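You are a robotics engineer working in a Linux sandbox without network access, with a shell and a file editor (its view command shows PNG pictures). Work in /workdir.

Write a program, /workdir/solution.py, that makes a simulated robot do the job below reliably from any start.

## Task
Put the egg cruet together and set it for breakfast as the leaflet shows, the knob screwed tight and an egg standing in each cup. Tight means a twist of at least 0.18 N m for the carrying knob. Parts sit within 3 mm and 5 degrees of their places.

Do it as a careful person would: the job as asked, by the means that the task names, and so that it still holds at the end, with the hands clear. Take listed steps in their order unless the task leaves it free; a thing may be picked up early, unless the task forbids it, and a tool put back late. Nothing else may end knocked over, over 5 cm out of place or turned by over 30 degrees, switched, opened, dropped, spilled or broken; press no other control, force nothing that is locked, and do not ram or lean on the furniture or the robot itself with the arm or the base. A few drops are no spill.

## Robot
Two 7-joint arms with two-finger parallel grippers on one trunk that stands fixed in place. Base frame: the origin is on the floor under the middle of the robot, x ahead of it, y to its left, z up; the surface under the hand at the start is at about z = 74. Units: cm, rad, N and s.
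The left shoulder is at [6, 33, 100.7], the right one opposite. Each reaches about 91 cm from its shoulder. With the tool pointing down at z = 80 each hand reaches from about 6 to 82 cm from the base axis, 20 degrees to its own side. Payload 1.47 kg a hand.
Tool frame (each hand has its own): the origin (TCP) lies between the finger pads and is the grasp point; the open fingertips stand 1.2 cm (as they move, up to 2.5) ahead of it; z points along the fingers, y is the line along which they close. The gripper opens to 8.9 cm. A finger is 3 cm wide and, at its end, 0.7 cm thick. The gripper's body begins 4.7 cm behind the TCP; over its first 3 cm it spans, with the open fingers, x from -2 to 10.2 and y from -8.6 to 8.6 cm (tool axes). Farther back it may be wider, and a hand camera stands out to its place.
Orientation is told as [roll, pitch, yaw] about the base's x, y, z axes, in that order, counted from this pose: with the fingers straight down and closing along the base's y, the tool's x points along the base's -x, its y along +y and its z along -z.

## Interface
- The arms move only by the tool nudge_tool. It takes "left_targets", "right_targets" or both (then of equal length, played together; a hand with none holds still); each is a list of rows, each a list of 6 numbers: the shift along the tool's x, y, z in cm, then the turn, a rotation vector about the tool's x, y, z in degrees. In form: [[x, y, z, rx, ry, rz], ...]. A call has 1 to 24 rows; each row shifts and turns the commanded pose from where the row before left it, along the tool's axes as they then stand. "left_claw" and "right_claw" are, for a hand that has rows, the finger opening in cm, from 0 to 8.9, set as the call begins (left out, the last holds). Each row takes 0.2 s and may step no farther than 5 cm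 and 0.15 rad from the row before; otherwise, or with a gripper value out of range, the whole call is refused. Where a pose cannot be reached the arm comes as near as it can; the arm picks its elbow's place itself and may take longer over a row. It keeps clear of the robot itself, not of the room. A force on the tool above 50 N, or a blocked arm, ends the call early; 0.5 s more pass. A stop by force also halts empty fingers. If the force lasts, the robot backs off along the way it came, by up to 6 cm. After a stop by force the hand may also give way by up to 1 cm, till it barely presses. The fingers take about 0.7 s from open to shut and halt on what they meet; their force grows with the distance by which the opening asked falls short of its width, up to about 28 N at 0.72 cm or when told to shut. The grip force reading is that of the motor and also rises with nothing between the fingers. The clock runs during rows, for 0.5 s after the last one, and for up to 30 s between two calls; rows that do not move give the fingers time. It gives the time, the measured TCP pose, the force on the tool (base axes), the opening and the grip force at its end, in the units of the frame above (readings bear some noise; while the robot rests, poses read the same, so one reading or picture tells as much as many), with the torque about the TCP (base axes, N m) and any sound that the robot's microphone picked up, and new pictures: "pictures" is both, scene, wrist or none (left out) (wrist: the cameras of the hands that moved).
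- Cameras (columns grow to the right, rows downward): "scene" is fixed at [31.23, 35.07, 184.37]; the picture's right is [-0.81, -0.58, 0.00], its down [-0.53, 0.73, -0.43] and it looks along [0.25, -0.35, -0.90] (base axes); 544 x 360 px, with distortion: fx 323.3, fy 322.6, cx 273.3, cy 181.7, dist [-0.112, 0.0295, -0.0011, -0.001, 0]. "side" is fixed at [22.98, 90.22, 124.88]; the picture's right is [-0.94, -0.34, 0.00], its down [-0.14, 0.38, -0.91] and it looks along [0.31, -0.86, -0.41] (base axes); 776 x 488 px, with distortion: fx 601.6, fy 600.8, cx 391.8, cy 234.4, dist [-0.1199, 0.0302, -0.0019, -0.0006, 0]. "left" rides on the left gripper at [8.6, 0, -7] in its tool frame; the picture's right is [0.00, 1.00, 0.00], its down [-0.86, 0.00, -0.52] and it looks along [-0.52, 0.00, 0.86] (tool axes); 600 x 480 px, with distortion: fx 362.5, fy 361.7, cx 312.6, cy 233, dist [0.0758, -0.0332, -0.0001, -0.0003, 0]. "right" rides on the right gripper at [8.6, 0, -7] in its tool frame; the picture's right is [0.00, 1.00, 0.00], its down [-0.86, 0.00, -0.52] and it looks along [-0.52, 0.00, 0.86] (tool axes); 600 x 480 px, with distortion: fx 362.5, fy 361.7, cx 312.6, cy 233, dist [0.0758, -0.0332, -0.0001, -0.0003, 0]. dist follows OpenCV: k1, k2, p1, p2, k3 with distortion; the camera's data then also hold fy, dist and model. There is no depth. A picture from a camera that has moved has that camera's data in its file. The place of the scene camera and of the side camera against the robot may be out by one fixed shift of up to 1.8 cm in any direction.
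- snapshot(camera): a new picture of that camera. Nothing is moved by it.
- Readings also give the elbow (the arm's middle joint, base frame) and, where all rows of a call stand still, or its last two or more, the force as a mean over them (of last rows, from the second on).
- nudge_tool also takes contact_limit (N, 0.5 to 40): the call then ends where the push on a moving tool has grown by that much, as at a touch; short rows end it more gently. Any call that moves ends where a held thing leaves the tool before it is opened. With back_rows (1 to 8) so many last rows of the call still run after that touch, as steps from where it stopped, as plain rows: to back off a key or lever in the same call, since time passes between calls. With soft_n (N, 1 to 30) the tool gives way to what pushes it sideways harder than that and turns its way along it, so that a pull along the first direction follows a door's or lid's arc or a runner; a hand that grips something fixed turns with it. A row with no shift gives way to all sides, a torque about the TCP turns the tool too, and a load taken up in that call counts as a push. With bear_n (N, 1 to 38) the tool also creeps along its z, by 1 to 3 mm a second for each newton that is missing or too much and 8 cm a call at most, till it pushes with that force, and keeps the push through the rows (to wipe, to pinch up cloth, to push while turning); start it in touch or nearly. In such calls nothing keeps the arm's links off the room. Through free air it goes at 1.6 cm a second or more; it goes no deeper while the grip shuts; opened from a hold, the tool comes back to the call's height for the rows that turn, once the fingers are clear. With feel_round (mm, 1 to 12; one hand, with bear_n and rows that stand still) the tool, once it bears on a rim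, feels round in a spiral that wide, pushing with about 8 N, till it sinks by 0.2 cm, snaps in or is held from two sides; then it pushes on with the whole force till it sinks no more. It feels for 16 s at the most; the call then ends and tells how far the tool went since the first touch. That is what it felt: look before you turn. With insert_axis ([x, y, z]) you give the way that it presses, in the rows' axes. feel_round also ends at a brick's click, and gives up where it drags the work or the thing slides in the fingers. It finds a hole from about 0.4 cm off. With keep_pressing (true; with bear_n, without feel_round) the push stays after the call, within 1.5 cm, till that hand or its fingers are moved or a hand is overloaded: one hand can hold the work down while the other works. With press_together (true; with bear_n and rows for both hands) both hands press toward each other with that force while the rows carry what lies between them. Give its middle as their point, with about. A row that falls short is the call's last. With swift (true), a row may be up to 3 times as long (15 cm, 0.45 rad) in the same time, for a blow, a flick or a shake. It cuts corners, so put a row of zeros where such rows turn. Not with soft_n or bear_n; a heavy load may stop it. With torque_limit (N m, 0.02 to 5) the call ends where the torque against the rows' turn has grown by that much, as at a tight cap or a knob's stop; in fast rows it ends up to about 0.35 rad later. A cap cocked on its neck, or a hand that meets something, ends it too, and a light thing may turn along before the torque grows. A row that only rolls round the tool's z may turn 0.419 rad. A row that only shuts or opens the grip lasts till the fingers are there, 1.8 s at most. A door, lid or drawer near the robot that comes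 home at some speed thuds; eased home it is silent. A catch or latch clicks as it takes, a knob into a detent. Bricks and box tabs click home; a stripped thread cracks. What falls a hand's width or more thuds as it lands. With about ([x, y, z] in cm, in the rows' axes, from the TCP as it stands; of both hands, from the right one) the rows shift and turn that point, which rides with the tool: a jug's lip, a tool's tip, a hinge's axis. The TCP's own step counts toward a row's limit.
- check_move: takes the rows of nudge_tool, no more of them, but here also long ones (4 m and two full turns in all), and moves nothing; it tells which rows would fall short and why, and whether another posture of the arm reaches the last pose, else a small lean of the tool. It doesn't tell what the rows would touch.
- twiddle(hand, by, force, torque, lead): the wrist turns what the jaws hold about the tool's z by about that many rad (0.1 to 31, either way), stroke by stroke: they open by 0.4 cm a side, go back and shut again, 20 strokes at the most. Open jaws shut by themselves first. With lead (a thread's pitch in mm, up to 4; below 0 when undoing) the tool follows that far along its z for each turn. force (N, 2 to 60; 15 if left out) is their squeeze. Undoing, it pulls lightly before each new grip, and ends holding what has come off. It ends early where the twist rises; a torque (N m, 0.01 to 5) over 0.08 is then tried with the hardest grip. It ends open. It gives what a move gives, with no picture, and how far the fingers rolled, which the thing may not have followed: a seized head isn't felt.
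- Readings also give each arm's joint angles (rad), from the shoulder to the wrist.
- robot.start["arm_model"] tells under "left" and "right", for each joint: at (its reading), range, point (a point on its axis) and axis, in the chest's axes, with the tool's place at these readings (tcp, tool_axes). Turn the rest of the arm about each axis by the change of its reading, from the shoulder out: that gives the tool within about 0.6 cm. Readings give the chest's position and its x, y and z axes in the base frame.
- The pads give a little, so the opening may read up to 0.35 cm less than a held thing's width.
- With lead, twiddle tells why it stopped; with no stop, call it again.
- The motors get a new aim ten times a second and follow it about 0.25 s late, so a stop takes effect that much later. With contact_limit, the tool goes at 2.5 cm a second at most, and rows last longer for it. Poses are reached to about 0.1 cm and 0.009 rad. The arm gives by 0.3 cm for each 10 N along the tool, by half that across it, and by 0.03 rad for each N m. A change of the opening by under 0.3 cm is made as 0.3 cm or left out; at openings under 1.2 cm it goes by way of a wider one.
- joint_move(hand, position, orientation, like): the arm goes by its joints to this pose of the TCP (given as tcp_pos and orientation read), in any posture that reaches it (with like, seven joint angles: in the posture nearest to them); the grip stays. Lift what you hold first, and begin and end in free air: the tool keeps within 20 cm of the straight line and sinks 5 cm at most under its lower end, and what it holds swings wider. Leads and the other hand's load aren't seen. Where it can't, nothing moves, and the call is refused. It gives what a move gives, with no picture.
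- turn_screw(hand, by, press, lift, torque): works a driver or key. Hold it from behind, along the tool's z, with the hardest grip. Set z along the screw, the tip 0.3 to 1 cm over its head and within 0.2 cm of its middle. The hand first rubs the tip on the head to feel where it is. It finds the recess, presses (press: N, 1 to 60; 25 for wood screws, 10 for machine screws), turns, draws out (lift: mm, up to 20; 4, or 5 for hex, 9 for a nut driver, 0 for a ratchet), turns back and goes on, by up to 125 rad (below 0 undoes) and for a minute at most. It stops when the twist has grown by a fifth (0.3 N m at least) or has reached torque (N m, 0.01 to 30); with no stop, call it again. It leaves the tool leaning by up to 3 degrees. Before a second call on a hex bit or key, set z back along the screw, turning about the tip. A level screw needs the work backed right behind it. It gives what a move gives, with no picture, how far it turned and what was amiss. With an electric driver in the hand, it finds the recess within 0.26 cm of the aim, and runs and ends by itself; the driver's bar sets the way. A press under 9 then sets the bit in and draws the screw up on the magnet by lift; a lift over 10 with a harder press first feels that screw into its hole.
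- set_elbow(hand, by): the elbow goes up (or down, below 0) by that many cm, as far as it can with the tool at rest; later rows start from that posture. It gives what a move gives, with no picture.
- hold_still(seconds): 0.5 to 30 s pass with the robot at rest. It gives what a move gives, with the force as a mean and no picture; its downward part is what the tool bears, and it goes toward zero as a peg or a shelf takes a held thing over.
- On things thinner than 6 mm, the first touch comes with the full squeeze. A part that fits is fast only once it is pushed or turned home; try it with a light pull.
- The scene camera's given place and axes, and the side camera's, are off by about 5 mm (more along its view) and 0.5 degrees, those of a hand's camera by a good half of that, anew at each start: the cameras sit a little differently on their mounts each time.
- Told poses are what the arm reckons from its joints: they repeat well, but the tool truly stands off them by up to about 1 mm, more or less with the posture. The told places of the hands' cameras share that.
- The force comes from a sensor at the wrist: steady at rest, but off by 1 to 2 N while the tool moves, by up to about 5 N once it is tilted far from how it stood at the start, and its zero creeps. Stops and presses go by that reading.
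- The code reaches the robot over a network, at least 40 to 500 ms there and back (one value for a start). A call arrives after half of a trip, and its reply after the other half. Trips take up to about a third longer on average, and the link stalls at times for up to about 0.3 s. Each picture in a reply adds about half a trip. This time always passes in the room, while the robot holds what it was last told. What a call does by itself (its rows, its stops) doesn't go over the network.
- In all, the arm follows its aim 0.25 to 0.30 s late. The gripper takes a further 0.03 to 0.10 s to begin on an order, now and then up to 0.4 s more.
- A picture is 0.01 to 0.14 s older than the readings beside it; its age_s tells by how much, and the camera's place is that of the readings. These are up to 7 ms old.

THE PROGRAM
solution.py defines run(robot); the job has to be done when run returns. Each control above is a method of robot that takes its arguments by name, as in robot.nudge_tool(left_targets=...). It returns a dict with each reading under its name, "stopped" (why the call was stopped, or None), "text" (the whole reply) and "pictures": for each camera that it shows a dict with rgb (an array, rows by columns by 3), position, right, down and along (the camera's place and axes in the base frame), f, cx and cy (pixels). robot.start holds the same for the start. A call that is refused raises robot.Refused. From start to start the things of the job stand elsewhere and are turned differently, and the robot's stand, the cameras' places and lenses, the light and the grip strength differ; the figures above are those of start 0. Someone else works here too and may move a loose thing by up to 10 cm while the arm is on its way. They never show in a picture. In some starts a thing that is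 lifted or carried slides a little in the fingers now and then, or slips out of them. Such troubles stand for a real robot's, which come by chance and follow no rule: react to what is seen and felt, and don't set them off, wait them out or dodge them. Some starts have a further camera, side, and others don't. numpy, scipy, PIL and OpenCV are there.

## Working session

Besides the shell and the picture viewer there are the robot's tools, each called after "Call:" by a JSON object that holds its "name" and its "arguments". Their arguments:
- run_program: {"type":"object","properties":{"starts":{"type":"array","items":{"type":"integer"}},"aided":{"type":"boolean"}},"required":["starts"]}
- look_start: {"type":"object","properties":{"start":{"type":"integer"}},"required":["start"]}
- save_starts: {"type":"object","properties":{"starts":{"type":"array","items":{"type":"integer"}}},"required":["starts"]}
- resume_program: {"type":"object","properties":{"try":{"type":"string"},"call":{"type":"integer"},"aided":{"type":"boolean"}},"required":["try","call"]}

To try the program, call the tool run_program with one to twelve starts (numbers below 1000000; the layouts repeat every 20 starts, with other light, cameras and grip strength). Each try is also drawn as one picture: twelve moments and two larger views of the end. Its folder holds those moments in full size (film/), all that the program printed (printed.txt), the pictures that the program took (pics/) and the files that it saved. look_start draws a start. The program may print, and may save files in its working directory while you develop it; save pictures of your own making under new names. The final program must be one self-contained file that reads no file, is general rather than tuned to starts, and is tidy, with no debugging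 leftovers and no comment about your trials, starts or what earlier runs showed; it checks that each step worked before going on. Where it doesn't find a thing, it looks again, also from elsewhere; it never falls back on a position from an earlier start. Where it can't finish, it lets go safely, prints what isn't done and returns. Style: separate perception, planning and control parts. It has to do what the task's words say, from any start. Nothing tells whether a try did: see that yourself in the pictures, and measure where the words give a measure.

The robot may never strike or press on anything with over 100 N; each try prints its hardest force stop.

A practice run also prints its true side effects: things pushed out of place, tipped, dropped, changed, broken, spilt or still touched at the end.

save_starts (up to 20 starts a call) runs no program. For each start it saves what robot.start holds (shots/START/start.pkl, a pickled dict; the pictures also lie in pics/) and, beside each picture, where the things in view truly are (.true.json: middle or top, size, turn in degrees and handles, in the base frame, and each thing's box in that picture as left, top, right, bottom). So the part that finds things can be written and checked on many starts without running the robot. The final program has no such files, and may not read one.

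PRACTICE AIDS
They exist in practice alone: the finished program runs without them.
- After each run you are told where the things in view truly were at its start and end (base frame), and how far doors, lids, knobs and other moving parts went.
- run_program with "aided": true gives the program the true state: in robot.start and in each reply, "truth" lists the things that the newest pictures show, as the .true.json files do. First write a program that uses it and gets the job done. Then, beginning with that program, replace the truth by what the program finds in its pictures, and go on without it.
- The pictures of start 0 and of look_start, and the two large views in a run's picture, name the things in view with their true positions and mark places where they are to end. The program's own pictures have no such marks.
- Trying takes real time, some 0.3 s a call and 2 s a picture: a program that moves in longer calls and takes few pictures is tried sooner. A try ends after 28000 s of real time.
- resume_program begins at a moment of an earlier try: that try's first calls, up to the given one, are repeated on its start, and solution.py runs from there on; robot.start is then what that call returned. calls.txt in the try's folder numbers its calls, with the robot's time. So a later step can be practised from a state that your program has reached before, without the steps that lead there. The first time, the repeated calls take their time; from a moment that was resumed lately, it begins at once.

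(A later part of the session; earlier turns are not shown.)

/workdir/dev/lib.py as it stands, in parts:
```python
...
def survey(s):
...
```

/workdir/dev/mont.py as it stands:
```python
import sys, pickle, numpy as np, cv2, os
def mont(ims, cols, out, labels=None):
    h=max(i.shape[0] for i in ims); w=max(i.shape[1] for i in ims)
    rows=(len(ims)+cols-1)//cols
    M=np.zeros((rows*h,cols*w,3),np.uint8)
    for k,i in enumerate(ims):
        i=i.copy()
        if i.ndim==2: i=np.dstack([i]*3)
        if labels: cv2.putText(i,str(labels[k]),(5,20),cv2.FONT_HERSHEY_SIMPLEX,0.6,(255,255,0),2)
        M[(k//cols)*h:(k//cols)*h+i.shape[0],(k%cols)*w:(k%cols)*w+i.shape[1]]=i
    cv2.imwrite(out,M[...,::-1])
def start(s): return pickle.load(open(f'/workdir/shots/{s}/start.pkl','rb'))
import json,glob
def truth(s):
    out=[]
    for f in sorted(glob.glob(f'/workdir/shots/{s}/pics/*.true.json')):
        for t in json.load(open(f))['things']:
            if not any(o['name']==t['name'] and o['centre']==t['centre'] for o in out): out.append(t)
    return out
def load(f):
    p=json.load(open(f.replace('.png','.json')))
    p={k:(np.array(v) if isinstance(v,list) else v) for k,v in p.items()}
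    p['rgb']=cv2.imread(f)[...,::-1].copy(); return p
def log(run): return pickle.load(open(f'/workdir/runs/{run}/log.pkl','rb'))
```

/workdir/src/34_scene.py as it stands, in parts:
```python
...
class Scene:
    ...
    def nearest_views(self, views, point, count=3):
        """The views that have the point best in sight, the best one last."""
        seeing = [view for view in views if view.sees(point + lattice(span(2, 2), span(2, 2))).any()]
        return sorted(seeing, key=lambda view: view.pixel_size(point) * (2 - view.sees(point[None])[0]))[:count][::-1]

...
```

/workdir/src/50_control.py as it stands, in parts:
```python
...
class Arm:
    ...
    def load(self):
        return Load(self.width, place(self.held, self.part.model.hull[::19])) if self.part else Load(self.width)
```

View /workdir/tmp/a.png

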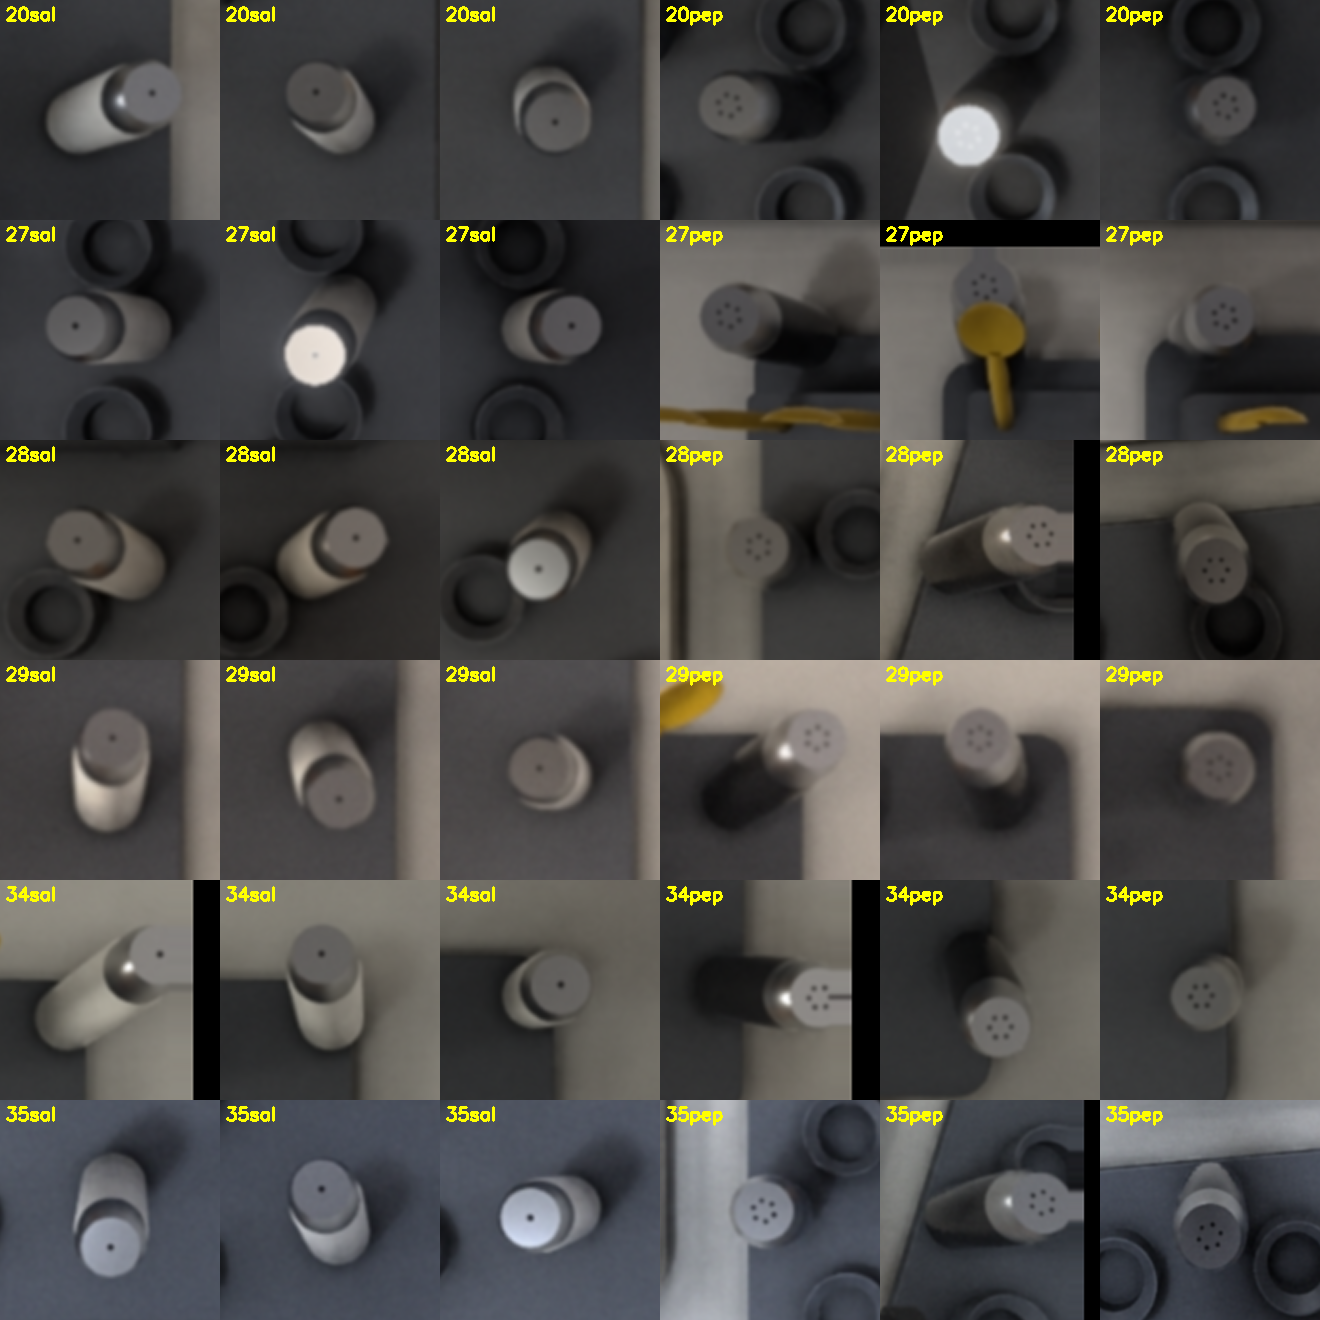

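```bash
cd /workdir/dev; cat t9.py; cat > t13.py <<'E'
from lib import *
ims=[];lab=[]
for s in (20,21,30,32):
    views,sc=survey(s)
    c=sc.base[:3,3]+[27,38,2]
    for v in sc.nearest_views(views,c,3):
        ims.append(v.image.clip(0,255).astype(np.uint8)[::1,::1][:340,:]); lab.append(f'{s}')
ims=[cv2.resize(i,None,fx=.75,fy=.75) for i in ims]
mont(ims,3,'/workdir/tmp/a.png',lab)
E
python t13.py; grep -h '"name"' -r /workdir/shots/*/pics/*.true.json | sort | uniq -c; python -c "
import json;d=json.load(open('/workdir/shots/0/pics/000_scene.true.json'));print(d.keys());print(set(t['name'] for t in d['things']))"
```

```text
from t7 import *
def plane(v,o,u,w,ur,vr,res,step=1,gain=1):
    us=np.arange(ur[0],ur[1],res); vs=np.arange(vr[1],vr[0],-res)
    W,U=np.meshgrid(vs,us,indexing='ij'); P=np.asarray(o)+U[...,None]*np.asarray(u)+W[...,None]*np.asarray(w)
    im=np.clip(gain*cv2.remap(v.image,v.project(P)[0].astype(np.float32),None,cv2.INTER_CUBIC),0,255).astype(np.uint8)
    for a in np.arange(np.ceil(ur[0]/step)*step,ur[1],step):
        c=int(round((a-ur[0])/res))
        if c<im.shape[1]: im[::6,c]=(0,255,255); cv2.putText(im,'%g'%a,(c+1,im.shape[0]-3),0,0.4,(255,0,0),1)
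    for a in np.arange(np.ceil(vr[0]/step)*step,vr[1],step):
        r=int(round((vr[1]-a)/res))
        if r<im.shape[0]: im[r,::6]=(0,255,255); cv2.putText(im,'%g'%a,(1,r-1),0,0.4,(255,0,0),1)
    return im
if __name__=='__main__':
    S={p['hand'][0]+p['tag']:View(p,MT[p['hand']]) for p in log('004_start2')}
    for k,v in S.items(): print(k,v.eye,v.pose[:3,2])
    mont([np.clip(S[k].image*1.3,0,255).astype(np.uint8) for k in S if k[1]!='c'],4,'/workdir/tmp/m.png',[k for k in S if k[1]!='c'])
      1 {"time_s": 0.0, "things": [{"name": "wooden column", "centre": [32.0, 32.5, 76.4], "size": [2.4, 2.4, 4.9], "yaw": -71.0, "tilt": 0, "foot_top_z": [74.0, 78.9], "box": [229, 305, 240, 315]}, {"name": "spoon bar", "centre": [71.6, 50.5, 75.3], "size": [14.2, 2.6, 1.0], "yaw": 69.0, "tilt": 7, "foot_top_z": [74.0, 76.6], "box": [96, 217, 141, 233]}, {"name": "egg cup", "centre": [57.0, 40.6, 77.1], "size": [4.9, 4.9, 4.4], "yaw": 64.0, "tilt": 0, "foot_top_z": [74.9, 79.3], "box": [156, 239, 175, 257]}, {"name": "boiled egg", "centre": [44.4, -24.2, 76.3], "size": [4.3, 4.3, 5.7], "yaw": -73.0, "tilt": 70, "foot_top_z": [72.5, 80.1], "box": [366, 166, 381, 181]}, {"name": "egg cup", "centre": [52.6, 32.6, 77.1], "size": [4.9, 4.9, 4.4], "yaw": -174.0, "tilt": 0, "foot_top_z": [74.9, 79.3], "box": [188, 238, 203, 249]}, {"name": "boiled egg", "centre": [44.8, -13.7, 76.8], "size": [4.3, 4.3, 5.7], "yaw": 39.0, "tilt": 0, "foot_top_z": [74.0, 79.7], "box": [338, 182, 353, 196]}, {"name": "egg cup", "centre": [62.2, 54.1, 76.1], "size": [4.9, 4.9, 4.4], "yaw": 11.0, "tilt": 79, "foot_top_z": [72.4, 79.8], "box": [109, 248, 130, 269]}, {"name": "boiled egg", "centre": [61.5, -7.7, 77.7], "size": [4.3, 4.3, 5.7], "yaw": 11.0, "tilt": 0, "foot_top_z": [74.9, 80.6], "box": [292, 146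, 306, 161]}, {"name": "egg cup", "centre": [64.8, 35.1, 77.1], "size": [4.9, 4.9, 4.4], "yaw": 151.0, "tilt": 0, "foot_top_z": [74.9, 79.3], "box": [161, 208, 179, 224]}, {"name": "boiled egg", "centre": [65.7, -29.3, 77.7], "size": [4.3, 4.3, 5.7], "yaw": 2.0, "tilt": 0, "foot_top_z": [74.9, 80.6], "box": [342, 102, 356, 117]}, {"name": "egg spoon", "centre": [68.9, -10.5, 80.7], "size": [2.1, 0.7, 11.7], "yaw": -90.0, "tilt": 0, "foot_top_z": [74.9, 86.6], "box": [293, 117, 298, 131]}, {"name": "egg spoon", "centre": [68.9, -15.0, 80.7], "size": [2.1, 0.7, 11.7], "yaw": -90.0, "tilt": 0, "foot_top_z": [74.9, 86.6], "box": [305, 110, 311, 123]}, {"name": "egg spoon", "centre": [68.9, -19.5, 80.7], "size": [2.1, 0.7, 11.7], "yaw": -90.0, "tilt": 0, "foot_top_z": [74.9, 86.6], "box": [317, 103, 324, 116]}, {"name": "egg spoon", "centre": [68.9, -24.0, 80.7], "size": [2.1, 0.7, 11.7], "yaw": -90.0, "tilt": 0, "foot_top_z": [74.9, 86.6], "box": [328, 96, 336, 110]}, {"name": "salt pot", "centre": [76.1, -13.1, 76.7], "size": [2.9, 2.9, 5.6], "yaw": -111.0, "tilt": 54, "foot_top_z": [73.4, 80.0], "box": [281, 100, 296, 119]}, {"name": "pepper pot", "centre": [75.9, -8.3, 76.6], "size": [2.9, 2.9, 5.6], "yaw": -175.0, "tilt": 57, "foot_top_z": [73.9, 79.4], "box": [269, 108, 284, 127]}]}
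      1 {"time_s": 0.0, "things": [{"name": "wooden column", "centre": [32.0, 32.5, 76.4], "size": [2.4, 2.4, 4.9], "yaw": -71.0, "tilt": 0, "foot_top_z": [74.0, 78.9], "box": [462, 351, 484, 392]}, {"name": "spoon bar", "centre": [71.6, 50.5, 75.3], "size": [14.2, 2.6, 1.0], "yaw": 69.0, "tilt": 7, "foot_top_z": [74.0, 76.6], "box": [111, 330, 211, 384]}, {"name": "egg cup", "centre": [57.0, 40.6, 77.1], "size": [4.9, 4.9, 4.4], "yaw": 64.0, "tilt": 0, "foot_top_z": [74.9, 79.3], "box": [266, 320, 302, 362]}, {"name": "boiled egg", "centre": [44.4, -24.2, 76.3], "size": [4.3, 4.3, 5.7], "yaw": -73.0, "tilt": 70, "foot_top_z": [72.5, 80.1], "box": [516, 214, 542, 233]}, {"name": "egg cup", "centre": [52.6, 32.6, 77.1], "size": [4.9, 4.9, 4.4], "yaw": -174.0, "tilt": 0, "foot_top_z": [74.9, 79.3], "box": [327, 306, 360, 345]}, {"name": "boiled egg", "centre": [44.8, -13.7, 76.8], "size": [4.3, 4.3, 5.7], "yaw": 39.0, "tilt": 0, "foot_top_z": [74.0, 79.7], "box": [499, 223, 520, 251]}, {"name": "egg cup", "centre": [62.2, 54.1, 76.1], "size": [4.9, 4.9, 4.4], "yaw": 11.0, "tilt": 79, "foot_top_z": [72.4, 79.8], "box": [160, 367, 208, 410]}, {"name": "boiled egg", "centre": [61.5, -7.7, 77.7], "size": [4.3, 4.3, 5.7], "yaw": 11.0, "tilt": 0, "foot_top_z": [74.9, 80.6], "box": [412, 213, 432, 240]}, {"name": "egg cup", "centre": [64.8, 35.1, 77.1], "size": [4.9, 4.9, 4.4], "yaw": 151.0, "tilt": 0, "foot_top_z": [74.9, 79.3], "box": [252, 292, 284, 329]}, {"name": "boiled egg", "centre": [65.7, -29.3, 77.7], "size": [4.3, 4.3, 5.7], "yaw": 2.0, "tilt": 0, "foot_top_z": [74.9, 80.6], "box": [441, 183, 460, 206]}, {"name": "egg spoon", "centre": [68.9, -10.5, 80.7], "size": [2.1, 0.7, 11.7], "yaw": -90.0, "tilt": 0, "foot_top_z": [74.9, 86.6], "box": [395, 176, 402, 215]}, {"name":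 "egg spoon", "centre": [68.9, -15.0, 80.7], "size": [2.1, 0.7, 11.7], "yaw": -90.0, "tilt": 0, "foot_top_z": [74.9, 86.6], "box": [407, 182, 411, 209]}, {"name": "egg spoon", "centre": [68.9, -19.5, 80.7], "size": [2.1, 0.7, 11.7], "yaw": -90.0, "tilt": 0, "foot_top_z": [74.9, 86.6], "box": [417, 184, 420, 204]}, {"name": "egg spoon", "centre": [68.9, -24.0, 80.7], "size": [2.1, 0.7, 11.7], "yaw": -90.0, "tilt": 0, "foot_top_z": [74.9, 86.6], "box": [426, 161, 432, 198]}, {"name": "salt pot", "centre": [76.1, -13.1, 76.7], "size": [2.9, 2.9, 5.6], "yaw": -111.0, "tilt": 54, "foot_top_z": [73.4, 80.0], "box": [364, 198, 389, 224]}, {"name": "pepper pot", "centre": [75.9, -8.3, 76.6], "size": [2.9, 2.9, 5.6], "yaw": -175.0, "tilt": 57, "foot_top_z": [73.9, 79.4], "box": [353, 205, 379, 231]}]}
      1 {"time_s": 0.0, "things": [{"name": "wooden column", "centre": [32.0, 32.5, 76.4], "size": [2.4, 2.4, 4.9], "yaw": -71.0, "tilt": 0, "foot_top_z": [74.0, 78.9]}, {"name": "spoon bar", "centre": [71.6, 50.5, 75.3], "size": [14.2, 2.6, 1.0], "yaw": 69.0, "tilt": 7, "foot_top_z": [74.0, 76.6], "box": [506, 327, 600, 365]}, {"name": "egg cup", "centre": [57.0, 40.6, 77.1], "size": [4.9, 4.9, 4.4], "yaw": 64.0, "tilt": 0, "foot_top_z": [74.9, 79.3], "box": [481, 232, 547, 291]}, {"name": "boiled egg", "centre": [44.4, -24.2, 76.3], "size": [4.3, 4.3, 5.7], "yaw": -73.0, "tilt": 70, "foot_top_z": [72.5, 80.1]}, {"name": "egg cup", "centre": [52.6, 32.6, 77.1], "size": [4.9, 4.9, 4.4], "yaw": -174.0, "tilt": 0, "foot_top_z": [74.9, 79.3], "box": [409, 193, 469, 253]}, {"name": "boiled egg", "centre": [44.8, -13.7, 76.8], "size": [4.3, 4.3, 5.7], "yaw": 39.0, "tilt": 0, "foot_top_z": [74.0, 79.7]}, {"name": "egg cup", "centre": [62.2, 54.1, 76.1], "size": [4.9, 4.9, 4.4], "yaw": 11.0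, "tilt": 79, "foot_top_z": [72.4, 79.8], "box": [588, 272, 627, 313]}, {"name": "boiled egg", "centre": [61.5, -7.7, 77.7], "size": [4.3, 4.3, 5.7], "yaw": 11.0, "tilt": 0, "foot_top_z": [74.9, 80.6], "box": [-2, 273, 58, 322]}, {"name": "egg cup", "centre": [64.8, 35.1, 77.1], "size": [4.9, 4.9, 4.4], "yaw": 151.0, "tilt": 0, "foot_top_z": [74.9, 79.3], "box": [417, 291, 459, 346]}, {"name": "boiled egg", "centre": [65.7, -29.3, 77.7], "size": [4.3, 4.3, 5.7], "yaw": 2.0, "tilt": 0, "foot_top_z": [74.9, 80.6]}, {"name": "egg spoon", "centre": [68.9, -10.5, 80.7], "size": [2.1, 0.7, 11.7], "yaw": -90.0, "tilt": 0, "foot_top_z": [74.9, 86.6], "box": [-4, 346, 33, 391]}, {"name": "egg spoon", "centre": [68.9, -15.0, 80.7], "size": [2.1, 0.7, 11.7], "yaw": -90.0, "tilt": 0, "foot_top_z": [74.9, 86.6]}, {"name": "egg spoon", "centre": [68.9, -19.5, 80.7], "size": [2.1, 0.7, 11.7], "yaw": -90.0, "tilt": 0, "foot_top_z": [74.9, 86.6]}, {"name": "egg spoon", "centre": [68.9, -24.0, 80.7], "size": [2.1, 0.7, 11.7], "yaw": -90.0, "tilt": 0, "foot_top_z": [74.9, 86.6]}, {"name": "salt pot", "centre": [76.1, -13.1, 76.7], "size": [2.9, 2.9, 5.6], "yaw": -111.0, "tilt": 54, "foot_top_z": [73.4, 80.0], "box": [20, 356, 52, 409]}, {"name": "pepper pot", "centre": [75.9, -8.3, 76.6], "size": [2.9, 2.9, 5.6], "yaw": -175.0, "tilt": 57, "foot_top_z": [73.9, 79.4], "box": [60, 353, 90, 407]}]}
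      1 {"time_s": 0.0, "things": [{"name": "wooden column", "centre": [32.0, 32.5, 76.4], "size": [2.4, 2.4, 4.9], "yaw": -71.0, "tilt": 0, "foot_top_z": [74.0, 78.9]}, {"name": "spoon bar", "centre": [71.6, 50.5, 75.3], "size": [14.2, 2.6, 1.0], "yaw": 69.0, "tilt": 7, "foot_top_z": [74.0, 76.6]}, {"name": "egg cup", "centre": [57.0, 40.6, 77.1], "size": [4.9, 4.9, 4.4], "yaw": 64.0, "tilt": 0, "foot_top_z": [74.9, 79.3]}, {"name": "boiled egg", "centre": [44.4, -24.2, 76.3], "size": [4.3, 4.3, 5.7], "yaw": -73.0, "tilt": 70, "foot_top_z": [72.5, 80.1], "box": [236, 103, 279, 157]}, {"name": "egg cup", "centre": [52.6, 32.6, 77.1], "size": [4.9, 4.9, 4.4], "yaw": -174.0, "tilt": 0, "foot_top_z": [74.9, 79.3]}, {"name": "boiled egg", "centre": [44.8, -13.7, 76.8], "size": [4.3, 4.3, 5.7], "yaw": 39.0, "tilt": 0, "foot_top_z": [74.0, 79.7], "box": [338, 112, 381, 158]}, {"name": "egg cup", "centre": [62.2, 54.1, 76.1], "size": [4.9, 4.9, 4.4], "yaw": 11.0, "tilt": 79, "foot_top_z": [72.4, 79.8]}, {"name": "boiled egg", "centre": [61.5, -7.7, 77.7], "size": [4.3, 4.3, 5.7], "yaw": 11.0, "tilt": 0, "foot_top_z": [74.9, 80.6], "box": [381, 252, 417, 291]}, {"name": "egg cup", "centre": [64.8, 35.1, 77.1], "size": [4.9, 4.9, 4.4], "yaw": 151.0, "tilt": 0, "foot_top_z": [74.9, 79.3]}, {"name": "boiled egg", "centre": [65.7, -29.3, 77.7], "size": [4.3, 4.3, 5.7], "yaw": 2.0, "tilt": 0, "foot_top_z": [74.9, 80.6], "box": [212, 277, 246, 316]}, {"name": "egg spoon", "centre": [68.9, -10.5, 80.7], "size": [2.1, 0.7, 11.7], "yaw": -90.0, "tilt": 0, "foot_top_z": [74.9, 86.6], "box": [369, 314, 389, 371]}, {"name": "egg spoon", "centre": [68.9, -15.0, 80.7], "size": [2.1, 0.7, 11.7], "yaw": -90.0, "tilt": 0, "foot_top_z": [74.9, 86.6], "box": [332, 314, 350, 370]}, {"name": "egg spoon",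 "centre": [68.9, -19.5, 80.7], "size": [2.1, 0.7, 11.7], "yaw": -90.0, "tilt": 0, "foot_top_z": [74.9, 86.6], "box": [294, 313, 312, 370]}, {"name": "egg spoon", "centre": [68.9, -24.0, 80.7], "size": [2.1, 0.7, 11.7], "yaw": -90.0, "tilt": 0, "foot_top_z": [74.9, 86.6], "box": [255, 313, 274, 370]}, {"name": "salt pot", "centre": [76.1, -13.1, 76.7], "size": [2.9, 2.9, 5.6], "yaw": -111.0, "tilt": 54, "foot_top_z": [73.4, 80.0], "box": [341, 325, 358, 368]}, {"name": "pepper pot", "centre": [75.9, -8.3, 76.6], "size": [2.9, 2.9, 5.6], "yaw": -175.0, "tilt": 57, "foot_top_z": [73.9, 79.4], "box": [370, 324, 391, 364]}]}
      1 {"time_s": 0.0, "things": [{"name": "wooden column", "centre": [35.3, 35.0, 76.4], "size": [2.4, 2.4, 4.9], "yaw": -22.0, "tilt": 0, "foot_top_z": [74.0, 78.9], "box": [255, 302, 264, 309]}, {"name": "spoon bar", "centre": [54.3, 18.5, 75.4], "size": [14.2, 2.6, 1.0], "yaw": 165.0, "tilt": 0, "foot_top_z": [74.9, 75.9], "box": [224, 216, 254, 249]}, {"name": "egg cup", "centre": [54.4, 35.3, 77.1], "size": [4.9, 4.9, 4.4], "yaw": -93.0, "tilt": 0, "foot_top_z": [74.9, 79.3], "box": [201, 265, 216, 281]}, {"name": "boiled egg", "centre": [44.1, -21.6, 76.8], "size": [4.3, 4.3, 5.7], "yaw": -32.0, "tilt": 0, "foot_top_z": [74.0, 79.7], "box": [315, 149, 327, 161]}, {"name": "egg cup", "centre": [58.6, 26.5, 77.1], "size": [4.9, 4.9, 4.4], "yaw": 36.0, "tilt": 0, "foot_top_z": [74.9, 79.3], "box": [206, 237, 221, 251]}, {"name": "boiled egg", "centre": [45.0, -35.9, 76.8], "size": [4.3, 4.3, 5.7], "yaw": 15.0, "tilt": 0, "foot_top_z": [74.0, 79.7], "box": [331, 120, 342, 132]}, {"name": "egg cup", "centre": [67.3, 22.0, 77.1], "size": [4.9, 4.9, 4.4], "yaw": -45.0, "tilt": 0, "foot_top_z": [74.9, 79.3], "box": [193, 212, 208, 227]}, {"name": "boiled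 egg", "centre": [55.4, -24.9, 77.1], "size": [4.3, 4.3, 5.7], "yaw": -56.0, "tilt": 90, "foot_top_z": [74.0, 80.1], "box": [292, 128, 307, 140]}, {"name": "egg cup", "centre": [72.5, 43.5, 76.0], "size": [4.9, 4.9, 4.4], "yaw": -45.0, "tilt": 79, "foot_top_z": [72.6, 79.4], "box": [142, 257, 161, 276]}, {"name": "boiled egg", "centre": [64.2, -30.6, 77.7], "size": [4.3, 4.3, 5.7], "yaw": 13.0, "tilt": 0, "foot_top_z": [74.9, 80.6], "box": [281, 106, 293, 119]}, {"name": "egg spoon", "centre": [68.9, -20.5, 80.7], "size": [2.1, 0.7, 11.7], "yaw": -90.0, "tilt": 0, "foot_top_z": [74.9, 86.6], "box": [261, 112, 264, 127]}, {"name": "egg spoon", "centre": [68.9, -25.0, 80.7], "size": [2.1, 0.7, 11.7], "yaw": -90.0, "tilt": 0, "foot_top_z": [74.9, 86.6], "box": [268, 104, 271, 119]}, {"name": "egg spoon", "centre": [68.9, -29.5, 80.7], "size": [2.1, 0.7, 11.7], "yaw": -90.0, "tilt": 0, "foot_top_z": [74.9, 86.6], "box": [274, 95, 277, 110]}, {"name": "egg spoon", "centre": [68.9, -34.0, 80.7], "size": [2.1, 0.7, 11.7], "yaw": -90.0, "tilt": 0, "foot_top_z": [74.9, 86.6], "box": [280, 87, 283, 102]}, {"name": "salt pot", "centre": [57.9, -41.2, 77.7], "size": [2.9, 2.9, 5.6], "yaw": -114.0, "tilt": 0, "foot_top_z": [74.9, 80.5], "box": [310, 94, 319, 107]}, {"name": "pepper pot", "centre": [69.9, -41.3, 77.7], "size": [2.9, 2.9, 5.6], "yaw": -123.0, "tilt": 0, "foot_top_z": [74.9, 80.5], "box": [285, 81, 292, 95]}]}
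      1 {"time_s": 0.0, "things": [{"name": "wooden column", "centre": [35.3, 35.0, 76.4], "size": [2.4, 2.4, 4.9], "yaw": -22.0, "tilt": 0, "foot_top_z": [74.0, 78.9], "box": [385, 365, 406, 411]}, {"name": "spoon bar", "centre": [54.3, 18.5, 75.4], "size": [14.2, 2.6, 1.0], "yaw": 165.0, "tilt": 0, "foot_top_z": [74.9, 75.9], "box": [312, 288, 377, 325]}, {"name": "egg cup", "centre": [54.4, 35.3, 77.1], "size": [4.9, 4.9, 4.4], "yaw": -93.0, "tilt": 0, "foot_top_z": [74.9, 79.3], "box": [251, 319, 288, 363]}, {"name": "boiled egg", "centre": [44.1, -21.6, 76.8], "size": [4.3, 4.3, 5.7], "yaw": -32.0, "tilt": 0, "foot_top_z": [74.0, 79.7], "box": [490, 218, 512, 246]}, {"name": "egg cup", "centre": [58.6, 26.5, 77.1], "size": [4.9, 4.9, 4.4], "yaw": 36.0, "tilt": 0, "foot_top_z": [74.9, 79.3], "box": [270, 289, 304, 328]}, {"name": "boiled egg", "centre": [45.0, -35.9, 76.8], "size": [4.3, 4.3, 5.7], "yaw": 15.0, "tilt": 0, "foot_top_z": [74.0, 79.7], "box": [511, 199, 531, 225]}, {"name": "egg cup", "centre": [67.3, 22.0, 77.1], "size": [4.9, 4.9, 4.4], "yaw": -45.0, "tilt": 0, "foot_top_z": [74.9, 79.3], "box": [248, 267, 278, 303]}, {"name": "boiled egg", "centre": [55.4, -24.9, 77.1], "size": [4.3, 4.3, 5.7], "yaw": -56.0, "tilt": 90, "foot_top_z": [74.0, 80.1], "box": [443, 207, 470, 228]}, {"name": "egg cup", "centre": [72.5, 43.5, 76.0], "size": [4.9, 4.9, 4.4], "yaw": -45.0, "tilt": 79, "foot_top_z": [72.6, 79.4], "box": [110, 325, 154, 361]}, {"name": "boiled egg", "centre": [64.2, -30.6, 77.7], "size": [4.3, 4.3, 5.7], "yaw": 13.0, "tilt": 0, "foot_top_z": [74.9, 80.6], "box": [423, 189, 442, 215]}, {"name": "egg spoon", "centre": [68.9, -20.5, 80.7], "size": [2.1, 0.7, 11.7], "yaw": -90.0, "tilt": 0, "foot_top_z": [74.9, 86.6], "box": [389, 170, 395, 210]},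 {"name": "egg spoon", "centre": [68.9, -25.0, 80.7], "size": [2.1, 0.7, 11.7], "yaw": -90.0, "tilt": 0, "foot_top_z": [74.9, 86.6], "box": [399, 166, 404, 205]}, {"name": "egg spoon", "centre": [68.9, -29.5, 80.7], "size": [2.1, 0.7, 11.7], "yaw": -90.0, "tilt": 0, "foot_top_z": [74.9, 86.6], "box": [410, 162, 414, 200]}, {"name": "egg spoon", "centre": [68.9, -34.0, 80.7], "size": [2.1, 0.7, 11.7], "yaw": -90.0, "tilt": 0, "foot_top_z": [74.9, 86.6], "box": [419, 160, 424, 195]}, {"name": "salt pot", "centre": [57.9, -41.2, 77.7], "size": [2.9, 2.9, 5.6], "yaw": -114.0, "tilt": 0, "foot_top_z": [74.9, 80.5], "box": [469, 181, 483, 207]}, {"name": "pepper pot", "centre": [69.9, -41.3, 77.7], "size": [2.9, 2.9, 5.6], "yaw": -123.0, "tilt": 0, "foot_top_z": [74.9, 80.5], "box": [425, 175, 437, 193]}]}
< truncated lines 23-91 >
...ame": "boiled egg", "centre": [69.5, -40.1, 77.7], "size": [4.3, 4.3, 5.7], "yaw": -5.0, "tilt": 0, "foot_top_z": [74.9, 80.6]}, {"name": "egg spoon", "centre": [68.9, -20.5, 80.7], "size": [2.1, 0.7, 11.7], "yaw": -90.0, "tilt": 0, "foot_top_z": [74.9, 86.6], "box": [-1, 339, 65, 416]}, {"name": "egg spoon", "centre": [68.9, -25.0, 80.7], "size": [2.1, 0.7, 11.7], "yaw": -90.0, "tilt": 0, "foot_top_z": [74.9, 86.6], "box": [-3, 340, 24, 374]}, {"name": "egg spoon", "centre": [68.9, -29.5, 80.7], "size": [2.1, 0.7, 11.7], "yaw": -90.0, "tilt": 0, "foot_top_z": [74.9, 86.6]}, {"name": "egg spoon", "centre": [68.9, -34.0, 80.7], "size": [2.1, 0.7, 11.7], "yaw": -90.0, "tilt": 0, "foot_top_z": [74.9, 86.6]}, {"name": "salt pot", "centre": [72.4, -30.4, 77.7], "size": [2.9, 2.9, 5.6], "yaw": 175.0, "tilt": 0, "foot_top_z": [74.9, 80.5], "box": [-3, 351, 7, 362]}, {"name": "pepper pot", "centre": [58.4, -33.6, 77.7], "size": [2.9, 2.9, 5.6], "yaw": 63.0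, "tilt": 0, "foot_top_z": [74.9, 80.5]}]}
      1 {"time_s": 0.0, "things": [{"name": "wooden column", "centre": [50.7, 21.2, 77.3], "size": [2.4, 2.4, 4.9], "yaw": 5.0, "tilt": 0, "foot_top_z": [74.9, 79.8]}, {"name": "spoon bar", "centre": [70.1, 30.8, 75.4], "size": [14.2, 2.6, 1.0], "yaw": -91.0, "tilt": 0, "foot_top_z": [74.9, 75.9]}, {"name": "egg cup", "centre": [52.6, 36.0, 77.1], "size": [4.9, 4.9, 4.4], "yaw": -91.0, "tilt": 0, "foot_top_z": [74.9, 79.3]}, {"name": "boiled egg", "centre": [42.5, -28.0, 76.8], "size": [4.3, 4.3, 5.7], "yaw": -81.0, "tilt": 0, "foot_top_z": [74.0, 79.7], "box": [373, 51, 423, 104]}, {"name": "egg cup", "centre": [62.4, 20.6, 77.1], "size": [4.9, 4.9, 4.4], "yaw": 76.0, "tilt": 0, "foot_top_z": [74.9, 79.3]}, {"name": "boiled egg", "centre": [44.0, -18.4, 76.8], "size": [4.3, 4.3, 5.7], "yaw": -33.0, "tilt": 0, "foot_top_z": [74.0, 79.7], "box": [473, 68, 531, 120]}, {"name": "egg cup", "centre": [60.1, 39.8, 77.1], "size": [4.9, 4.9, 4.4], "yaw": 37.0, "tilt": 0, "foot_top_z": [74.9, 79.3]}, {"name": "boiled egg", "centre": [61.3, -39.8, 77.7], "size": [4.3, 4.3, 5.7], "yaw": -166.0, "tilt": 0, "foot_top_z": [74.9, 80.6], "box": [261, 234, 298, 275]}, {"name": "egg cup", "centre": [59.5, 30.1, 77.1], "size": [4.9, 4.9, 4.4], "yaw": 3.0, "tilt": 0, "foot_top_z": [74.9, 79.3]}, {"name": "boiled egg", "centre": [69.5, -40.1, 77.7], "size": [4.3, 4.3, 5.7], "yaw": -5.0, "tilt": 0, "foot_top_z": [74.9, 80.6], "box": [263, 287, 297, 327]}, {"name": "egg spoon", "centre": [68.9, -20.5, 80.7], "size": [2.1, 0.7, 11.7], "yaw": -90.0, "tilt": 0, "foot_top_z": [74.9, 86.6], "box": [432, 302, 449, 348]}, {"name": "egg spoon", "centre": [68.9, -25.0, 80.7], "size": [2.1, 0.7, 11.7], "yaw": -90.0, "tilt": 0, "foot_top_z": [74.9, 86.6], "box":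 [395, 302, 423, 360]}, {"name": "egg spoon", "centre": [68.9, -29.5, 80.7], "size": [2.1, 0.7, 11.7], "yaw": -90.0, "tilt": 0, "foot_top_z": [74.9, 86.6], "box": [360, 302, 381, 360]}, {"name": "egg spoon", "centre": [68.9, -34.0, 80.7], "size": [2.1, 0.7, 11.7], "yaw": -90.0, "tilt": 0, "foot_top_z": [74.9, 86.6], "box": [320, 302, 339, 360]}, {"name": "salt pot", "centre": [72.4, -30.4, 77.7], "size": [2.9, 2.9, 5.6], "yaw": 175.0, "tilt": 0, "foot_top_z": [74.9, 80.5], "box": [343, 311, 366, 346]}, {"name": "pepper pot", "centre": [58.4, -33.6, 77.7], "size": [2.9, 2.9, 5.6], "yaw": 63.0, "tilt": 0, "foot_top_z": [74.9, 80.5], "box": [320, 211, 347, 256]}]}
      1 {"time_s": 0.0, "things": [{"name": "wooden column", "centre": [52.2, 20.8, 77.3], "size": [2.4, 2.4, 4.9], "yaw": 111.0, "tilt": 0, "foot_top_z": [74.9, 79.8], "box": [309, 317, 330, 358]}, {"name": "spoon bar", "centre": [72.4, 32.3, 75.4], "size": [14.2, 2.6, 1.0], "yaw": 131.0, "tilt": 0, "foot_top_z": [74.9, 75.9], "box": [134, 329, 159, 398]}, {"name": "egg cup", "centre": [52.8, 34.5, 77.1], "size": [4.9, 4.9, 4.4], "yaw": -92.0, "tilt": 0, "foot_top_z": [74.9, 79.3], "box": [237, 373, 280, 425]}, {"name": "boiled egg", "centre": [42.8, -16.3, 76.8], "size": [4.3, 4.3, 5.7], "yaw": 109.0, "tilt": 0, "foot_top_z": [74.0, 79.7], "box": [451, 225, 475, 255]}, {"name": "egg cup", "centre": [49.9, 14.9, 77.1], "size": [4.9, 4.9, 4.4], "yaw": 74.0, "tilt": 0, "foot_top_z": [74.9, 79.3], "box": [336, 298, 370, 340]}, {"name": "boiled egg", "centre": [44.7, -24.4, 76.8], "size": [4.3, 4.3, 5.7], "yaw": 135.0, "tilt": 0, "foot_top_z": [74.0, 79.7], "box": [453, 207, 476, 232]}, {"name": "egg cup", "centre": [61.3, 31.9, 77.1], "size": [4.9, 4.9, 4.4], "yaw": -92.0, "tilt": 0, "foot_top_z": [74.9, 79.3], "box":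 [192, 344, 233, 392]}, {"name": "boiled egg", "centre": [49.0, -41.8, 77.7], "size": [4.3, 4.3, 5.7], "yaw": -99.0, "tilt": 0, "foot_top_z": [74.9, 80.6], "box": [458, 172, 477, 197]}, {"name": "egg cup", "centre": [60.8, 16.8, 77.1], "size": [4.9, 4.9, 4.4], "yaw": 1.0, "tilt": 0, "foot_top_z": [74.9, 79.3], "box": [262, 290, 297, 330]}, {"name": "boiled egg", "centre": [56.4, -37.1, 77.7], "size": [4.3, 4.3, 5.7], "yaw": 114.0, "tilt": 0, "foot_top_z": [74.9, 80.6], "box": [419, 174, 439, 200]}, {"name": "egg spoon", "centre": [68.9, -20.5, 80.7], "size": [2.1, 0.7, 11.7], "yaw": -90.0, "tilt": 0, "foot_top_z": [74.9, 86.6], "box": [339, 165, 345, 206]}, {"name": "egg spoon", "centre": [68.9, -25.0, 80.7], "size": [2.1, 0.7, 11.7], "yaw": -90.0, "tilt": 0, "foot_top_z": [74.9, 86.6], "box": [349, 158, 355, 198]}, {"name": "egg spoon", "centre": [68.9, -29.5, 80.7], "size": [2.1, 0.7, 11.7], "yaw": -90.0, "tilt": 0, "foot_top_z": [74.9, 86.6], "box": [359, 151, 364, 191]}, {"name": "egg spoon", "centre": [68.9, -34.0, 80.7], "size": [2.1, 0.7, 11.7], "yaw": -90.0, "tilt": 0, "foot_top_z": [74.9, 86.6], "box": [367, 145, 372, 184]}, {"name": "salt pot", "centre": [64.3, -47.4, 75.4], "size": [2.9, 2.9, 5.6], "yaw": -179.0, "tilt": 90, "foot_top_z": [73.7, 77.1], "box": [402, 169, 420, 185]}, {"name": "pepper pot", "centre": [64.1, -19.3, 77.7], "size": [2.9, 2.9, 5.6], "yaw": -24.0, "tilt": 0, "foot_top_z": [74.9, 80.5], "box": [355, 197, 370, 228]}]}
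      1 {"time_s": 0.0, "things": [{"name": "wooden column", "centre": [52.2, 20.8, 77.3], "size": [2.4, 2.4, 4.9], "yaw": 111.0, "tilt": 0, "foot_top_z": [74.9, 79.8], "box": [335, 230, 346, 240]}, {"name": "spoon bar", "centre": [72.4, 32.3, 75.4], "size": [14.2, 2.6, 1.0], "yaw": 131.0, "tilt": 0, "foot_top_z": [74.9, 75.9], "box": [307, 305, 354, 316]}, {"name": "egg cup", "centre": [52.8, 34.5, 77.1], "size": [4.9, 4.9, 4.4], "yaw": -92.0, "tilt": 0, "foot_top_z": [74.9, 79.3], "box": [367, 256, 385, 273]}, {"name": "boiled egg", "centre": [42.8, -16.3, 76.8], "size": [4.3, 4.3, 5.7], "yaw": 109.0, "tilt": 0, "foot_top_z": [74.0, 79.7], "box": [262, 136, 274, 150]}, {"name": "egg cup", "centre": [49.9, 14.9, 77.1], "size": [4.9, 4.9, 4.4], "yaw": 74.0, "tilt": 0, "foot_top_z": [74.9, 79.3], "box": [323, 209, 339, 225]}, {"name": "boiled egg", "centre": [44.7, -24.4, 76.8], "size": [4.3, 4.3, 5.7], "yaw": 135.0, "tilt": 0, "foot_top_z": [74.0, 79.7], "box": [239, 127, 252, 140]}, {"name": "egg cup", "centre": [61.3, 31.9, 77.1], "size": [4.9, 4.9, 4.4], "yaw": -92.0, "tilt": 0, "foot_top_z": [74.9, 79.3], "box": [344, 274, 361, 290]}, {"name": "boiled egg", "centre": [49.0, -41.8, 77.7], "size": [4.3, 4.3, 5.7], "yaw": -99.0, "tilt": 0, "foot_top_z": [74.9, 80.6], "box": [192, 105, 205, 118]}, {"name": "egg cup", "centre": [60.8, 16.8, 77.1], "size": [4.9, 4.9, 4.4], "yaw": 1.0, "tilt": 0, "foot_top_z": [74.9, 79.3], "box": [306, 240, 322, 256]}, {"name": "boiled egg", "centre": [56.4, -37.1, 77.7], "size": [4.3, 4.3, 5.7], "yaw": 114.0, "tilt": 0, "foot_top_z": [74.9, 80.6], "box": [187, 129, 200, 142]}, {"name": "egg spoon", "centre": [68.9, -20.5, 80.7], "size": [2.1, 0.7, 11.7], "yaw": -90.0, "tilt": 0, "foot_top_z": [74.9, 86.6]}, {"name": "egg spoon", "centre":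 [68.9, -25.0, 80.7], "size": [2.1, 0.7, 11.7], "yaw": -90.0, "tilt": 0, "foot_top_z": [74.9, 86.6], "box": [187, 176, 196, 186]}, {"name": "egg spoon", "centre": [68.9, -29.5, 80.7], "size": [2.1, 0.7, 11.7], "yaw": -90.0, "tilt": 0, "foot_top_z": [74.9, 86.6], "box": [177, 168, 186, 177]}, {"name": "egg spoon", "centre": [68.9, -34.0, 80.7], "size": [2.1, 0.7, 11.7], "yaw": -90.0, "tilt": 0, "foot_top_z": [74.9, 86.6], "box": [166, 159, 176, 169]}, {"name": "salt pot", "centre": [64.3, -47.4, 75.4], "size": [2.9, 2.9, 5.6], "yaw": -179.0, "tilt": 90, "foot_top_z": [73.7, 77.1], "box": [150, 129, 167, 145]}, {"name": "pepper pot", "centre": [64.1, -19.3, 77.7], "size": [2.9, 2.9, 5.6], "yaw": -24.0, "tilt": 0, "foot_top_z": [74.9, 80.5], "box": [213, 179, 224, 191]}]}
      1 {"time_s": 0.0, "things": [{"name": "wooden column", "centre": [52.2, 20.8, 77.3], "size": [2.4, 2.4, 4.9], "yaw": 111.0, "tilt": 0, "foot_top_z": [74.9, 79.8], "box": [400, 139, 440, 182]}, {"name": "spoon bar", "centre": [72.4, 32.3, 75.4], "size": [14.2, 2.6, 1.0], "yaw": 131.0, "tilt": 0, "foot_top_z": [74.9, 75.9], "box": [431, 270, 540, 336]}, {"name": "egg cup", "centre": [52.8, 34.5, 77.1], "size": [4.9, 4.9, 4.4], "yaw": -92.0, "tilt": 0, "foot_top_z": [74.9, 79.3], "box": [532, 140, 607, 197]}, {"name": "boiled egg", "centre": [42.8, -16.3, 76.8], "size": [4.3, 4.3, 5.7], "yaw": 109.0, "tilt": 0, "foot_top_z": [74.0, 79.7], "box": [-4, 19, 23, 73]}, {"name": "egg cup", "centre": [49.9, 14.9, 77.1], "size": [4.9, 4.9, 4.4], "yaw": 74.0, "tilt": 0, "foot_top_z": [74.9, 79.3], "box": [335, 112, 390, 169]}, {"name": "boiled egg", "centre": [44.7, -24.4, 76.8], "size": [4.3, 4.3, 5.7], "yaw": 135.0, "tilt": 0, "foot_top_z": [74.0, 79.7]}, {"name": "egg cup", "centre": [61.3, 31.9, 77.1], "size":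 [4.9, 4.9, 4.4], "yaw": -92.0, "tilt": 0, "foot_top_z": [74.9, 79.3], "box": [484, 216, 543, 268]}, {"name": "boiled egg", "centre": [49.0, -41.8, 77.7], "size": [4.3, 4.3, 5.7], "yaw": -99.0, "tilt": 0, "foot_top_z": [74.9, 80.6]}, {"name": "egg cup", "centre": [60.8, 16.8, 77.1], "size": [4.9, 4.9, 4.4], "yaw": 1.0, "tilt": 0, "foot_top_z": [74.9, 79.3], "box": [349, 211, 395, 264]}, {"name": "boiled egg", "centre": [56.4, -37.1, 77.7], "size": [4.3, 4.3, 5.7], "yaw": 114.0, "tilt": 0, "foot_top_z": [74.9, 80.6]}, {"name": "egg spoon", "centre": [68.9, -20.5, 80.7], "size": [2.1, 0.7, 11.7], "yaw": -90.0, "tilt": 0, "foot_top_z": [74.9, 86.6], "box": [-3, 294, 50, 354]}, {"name": "egg spoon", "centre": [68.9, -25.0, 80.7], "size": [2.1, 0.7, 11.7], "yaw": -90.0, "tilt": 0, "foot_top_z": [74.9, 86.6], "box": [-3, 294, 10, 309]}, {"name": "egg spoon", "centre": [68.9, -29.5, 80.7], "size": [2.1, 0.7, 11.7], "yaw": -90.0, "tilt": 0, "foot_top_z": [74.9, 86.6]}, {"name": "egg spoon", "centre": [68.9, -34.0, 80.7], "size": [2.1, 0.7, 11.7], "yaw": -90.0, "tilt": 0, "foot_top_z": [74.9, 86.6]}, {"name": "salt pot", "centre": [64.3, -47.4, 75.4], "size": [2.9, 2.9, 5.6], "yaw": -179.0, "tilt": 90, "foot_top_z": [73.7, 77.1]}, {"name": "pepper pot", "centre": [64.1, -19.3, 77.7], "size": [2.9, 2.9, 5.6], "yaw": -24.0, "tilt": 0, "foot_top_z": [74.9, 80.5], "box": [12, 238, 71, 286]}]}
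      1 {"time_s": 0.0, "things": [{"name": "wooden column", "centre": [52.2, 20.8, 77.3], "size": [2.4, 2.4, 4.9], "yaw": 111.0, "tilt": 0, "foot_top_z": [74.9, 79.8]}, {"name": "spoon bar", "centre": [72.4, 32.3, 75.4], "size": [14.2, 2.6, 1.0], "yaw": 131.0, "tilt": 0, "foot_top_z": [74.9, 75.9]}, {"name": "egg cup", "centre": [52.8, 34.5, 77.1], "size": [4.9, 4.9, 4.4], "yaw": -92.0, "tilt": 0, "foot_top_z": [74.9, 79.3]}, {"name": "boiled egg", "centre": [42.8, -16.3, 76.8], "size": [4.3, 4.3, 5.7], "yaw": 109.0, "tilt": 0, "foot_top_z": [74.0, 79.7], "box": [325, 99, 368, 146]}, {"name": "egg cup", "centre": [49.9, 14.9, 77.1], "size": [4.9, 4.9, 4.4], "yaw": 74.0, "tilt": 0, "foot_top_z": [74.9, 79.3], "box": [611, 169, 627, 206]}, {"name": "boiled egg", "centre": [44.7, -24.4, 76.8], "size": [4.3, 4.3, 5.7], "yaw": 135.0, "tilt": 0, "foot_top_z": [74.0, 79.7], "box": [244, 118, 287, 164]}, {"name": "egg cup", "centre": [61.3, 31.9, 77.1], "size": [4.9, 4.9, 4.4], "yaw": -92.0, "tilt": 0, "foot_top_z": [74.9, 79.3]}, {"name": "boiled egg", "centre": [49.0, -41.8, 77.7], "size": [4.3, 4.3, 5.7], "yaw": -99.0, "tilt": 0, "foot_top_z": [74.9, 80.6], "box": [73, 161, 126, 205]}, {"name": "egg cup", "centre": [60.8, 16.8, 77.1], "size": [4.9, 4.9, 4.4], "yaw": 1.0, "tilt": 0, "foot_top_z": [74.9, 79.3], "box": [589, 250, 627, 300]}, {"name": "boiled egg", "centre": [56.4, -37.1, 77.7], "size": [4.3, 4.3, 5.7], "yaw": 114.0, "tilt": 0, "foot_top_z": [74.9, 80.6], "box": [140, 222, 183, 264]}, {"name": "egg spoon", "centre": [68.9, -20.5, 80.7], "size": [2.1, 0.7, 11.7], "yaw": -90.0, "tilt": 0, "foot_top_z": [74.9, 86.6], "box": [296, 320, 314, 379]}, {"name": "egg spoon", "centre": [68.9, -25.0, 80.7], "size": [2.1, 0.7, 11.7], "yaw": -90.0, "tilt": 0, "foot_top_z": [74.9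, 86.6], "box": [257, 320, 275, 378]}, {"name": "egg spoon", "centre": [68.9, -29.5, 80.7], "size": [2.1, 0.7, 11.7], "yaw": -90.0, "tilt": 0, "foot_top_z": [74.9, 86.6], "box": [218, 321, 242, 379]}, {"name": "egg spoon", "centre": [68.9, -34.0, 80.7], "size": [2.1, 0.7, 11.7], "yaw": -90.0, "tilt": 0, "foot_top_z": [74.9, 86.6], "box": [184, 321, 207, 379]}, {"name": "salt pot", "centre": [64.3, -47.4, 75.4], "size": [2.9, 2.9, 5.6], "yaw": -179.0, "tilt": 90, "foot_top_z": [73.7, 77.1], "box": [72, 273, 127, 296]}, {"name": "pepper pot", "centre": [64.1, -19.3, 77.7], "size": [2.9, 2.9, 5.6], "yaw": -24.0, "tilt": 0, "foot_top_z": [74.9, 80.5], "box": [304, 273, 327, 316]}]}
dict_keys(['time_s', 'things'])
{'pepper pot', 'wooden column', 'egg cup', 'egg spoon', 'spoon bar', 'boiled egg', 'salt pot'}
```

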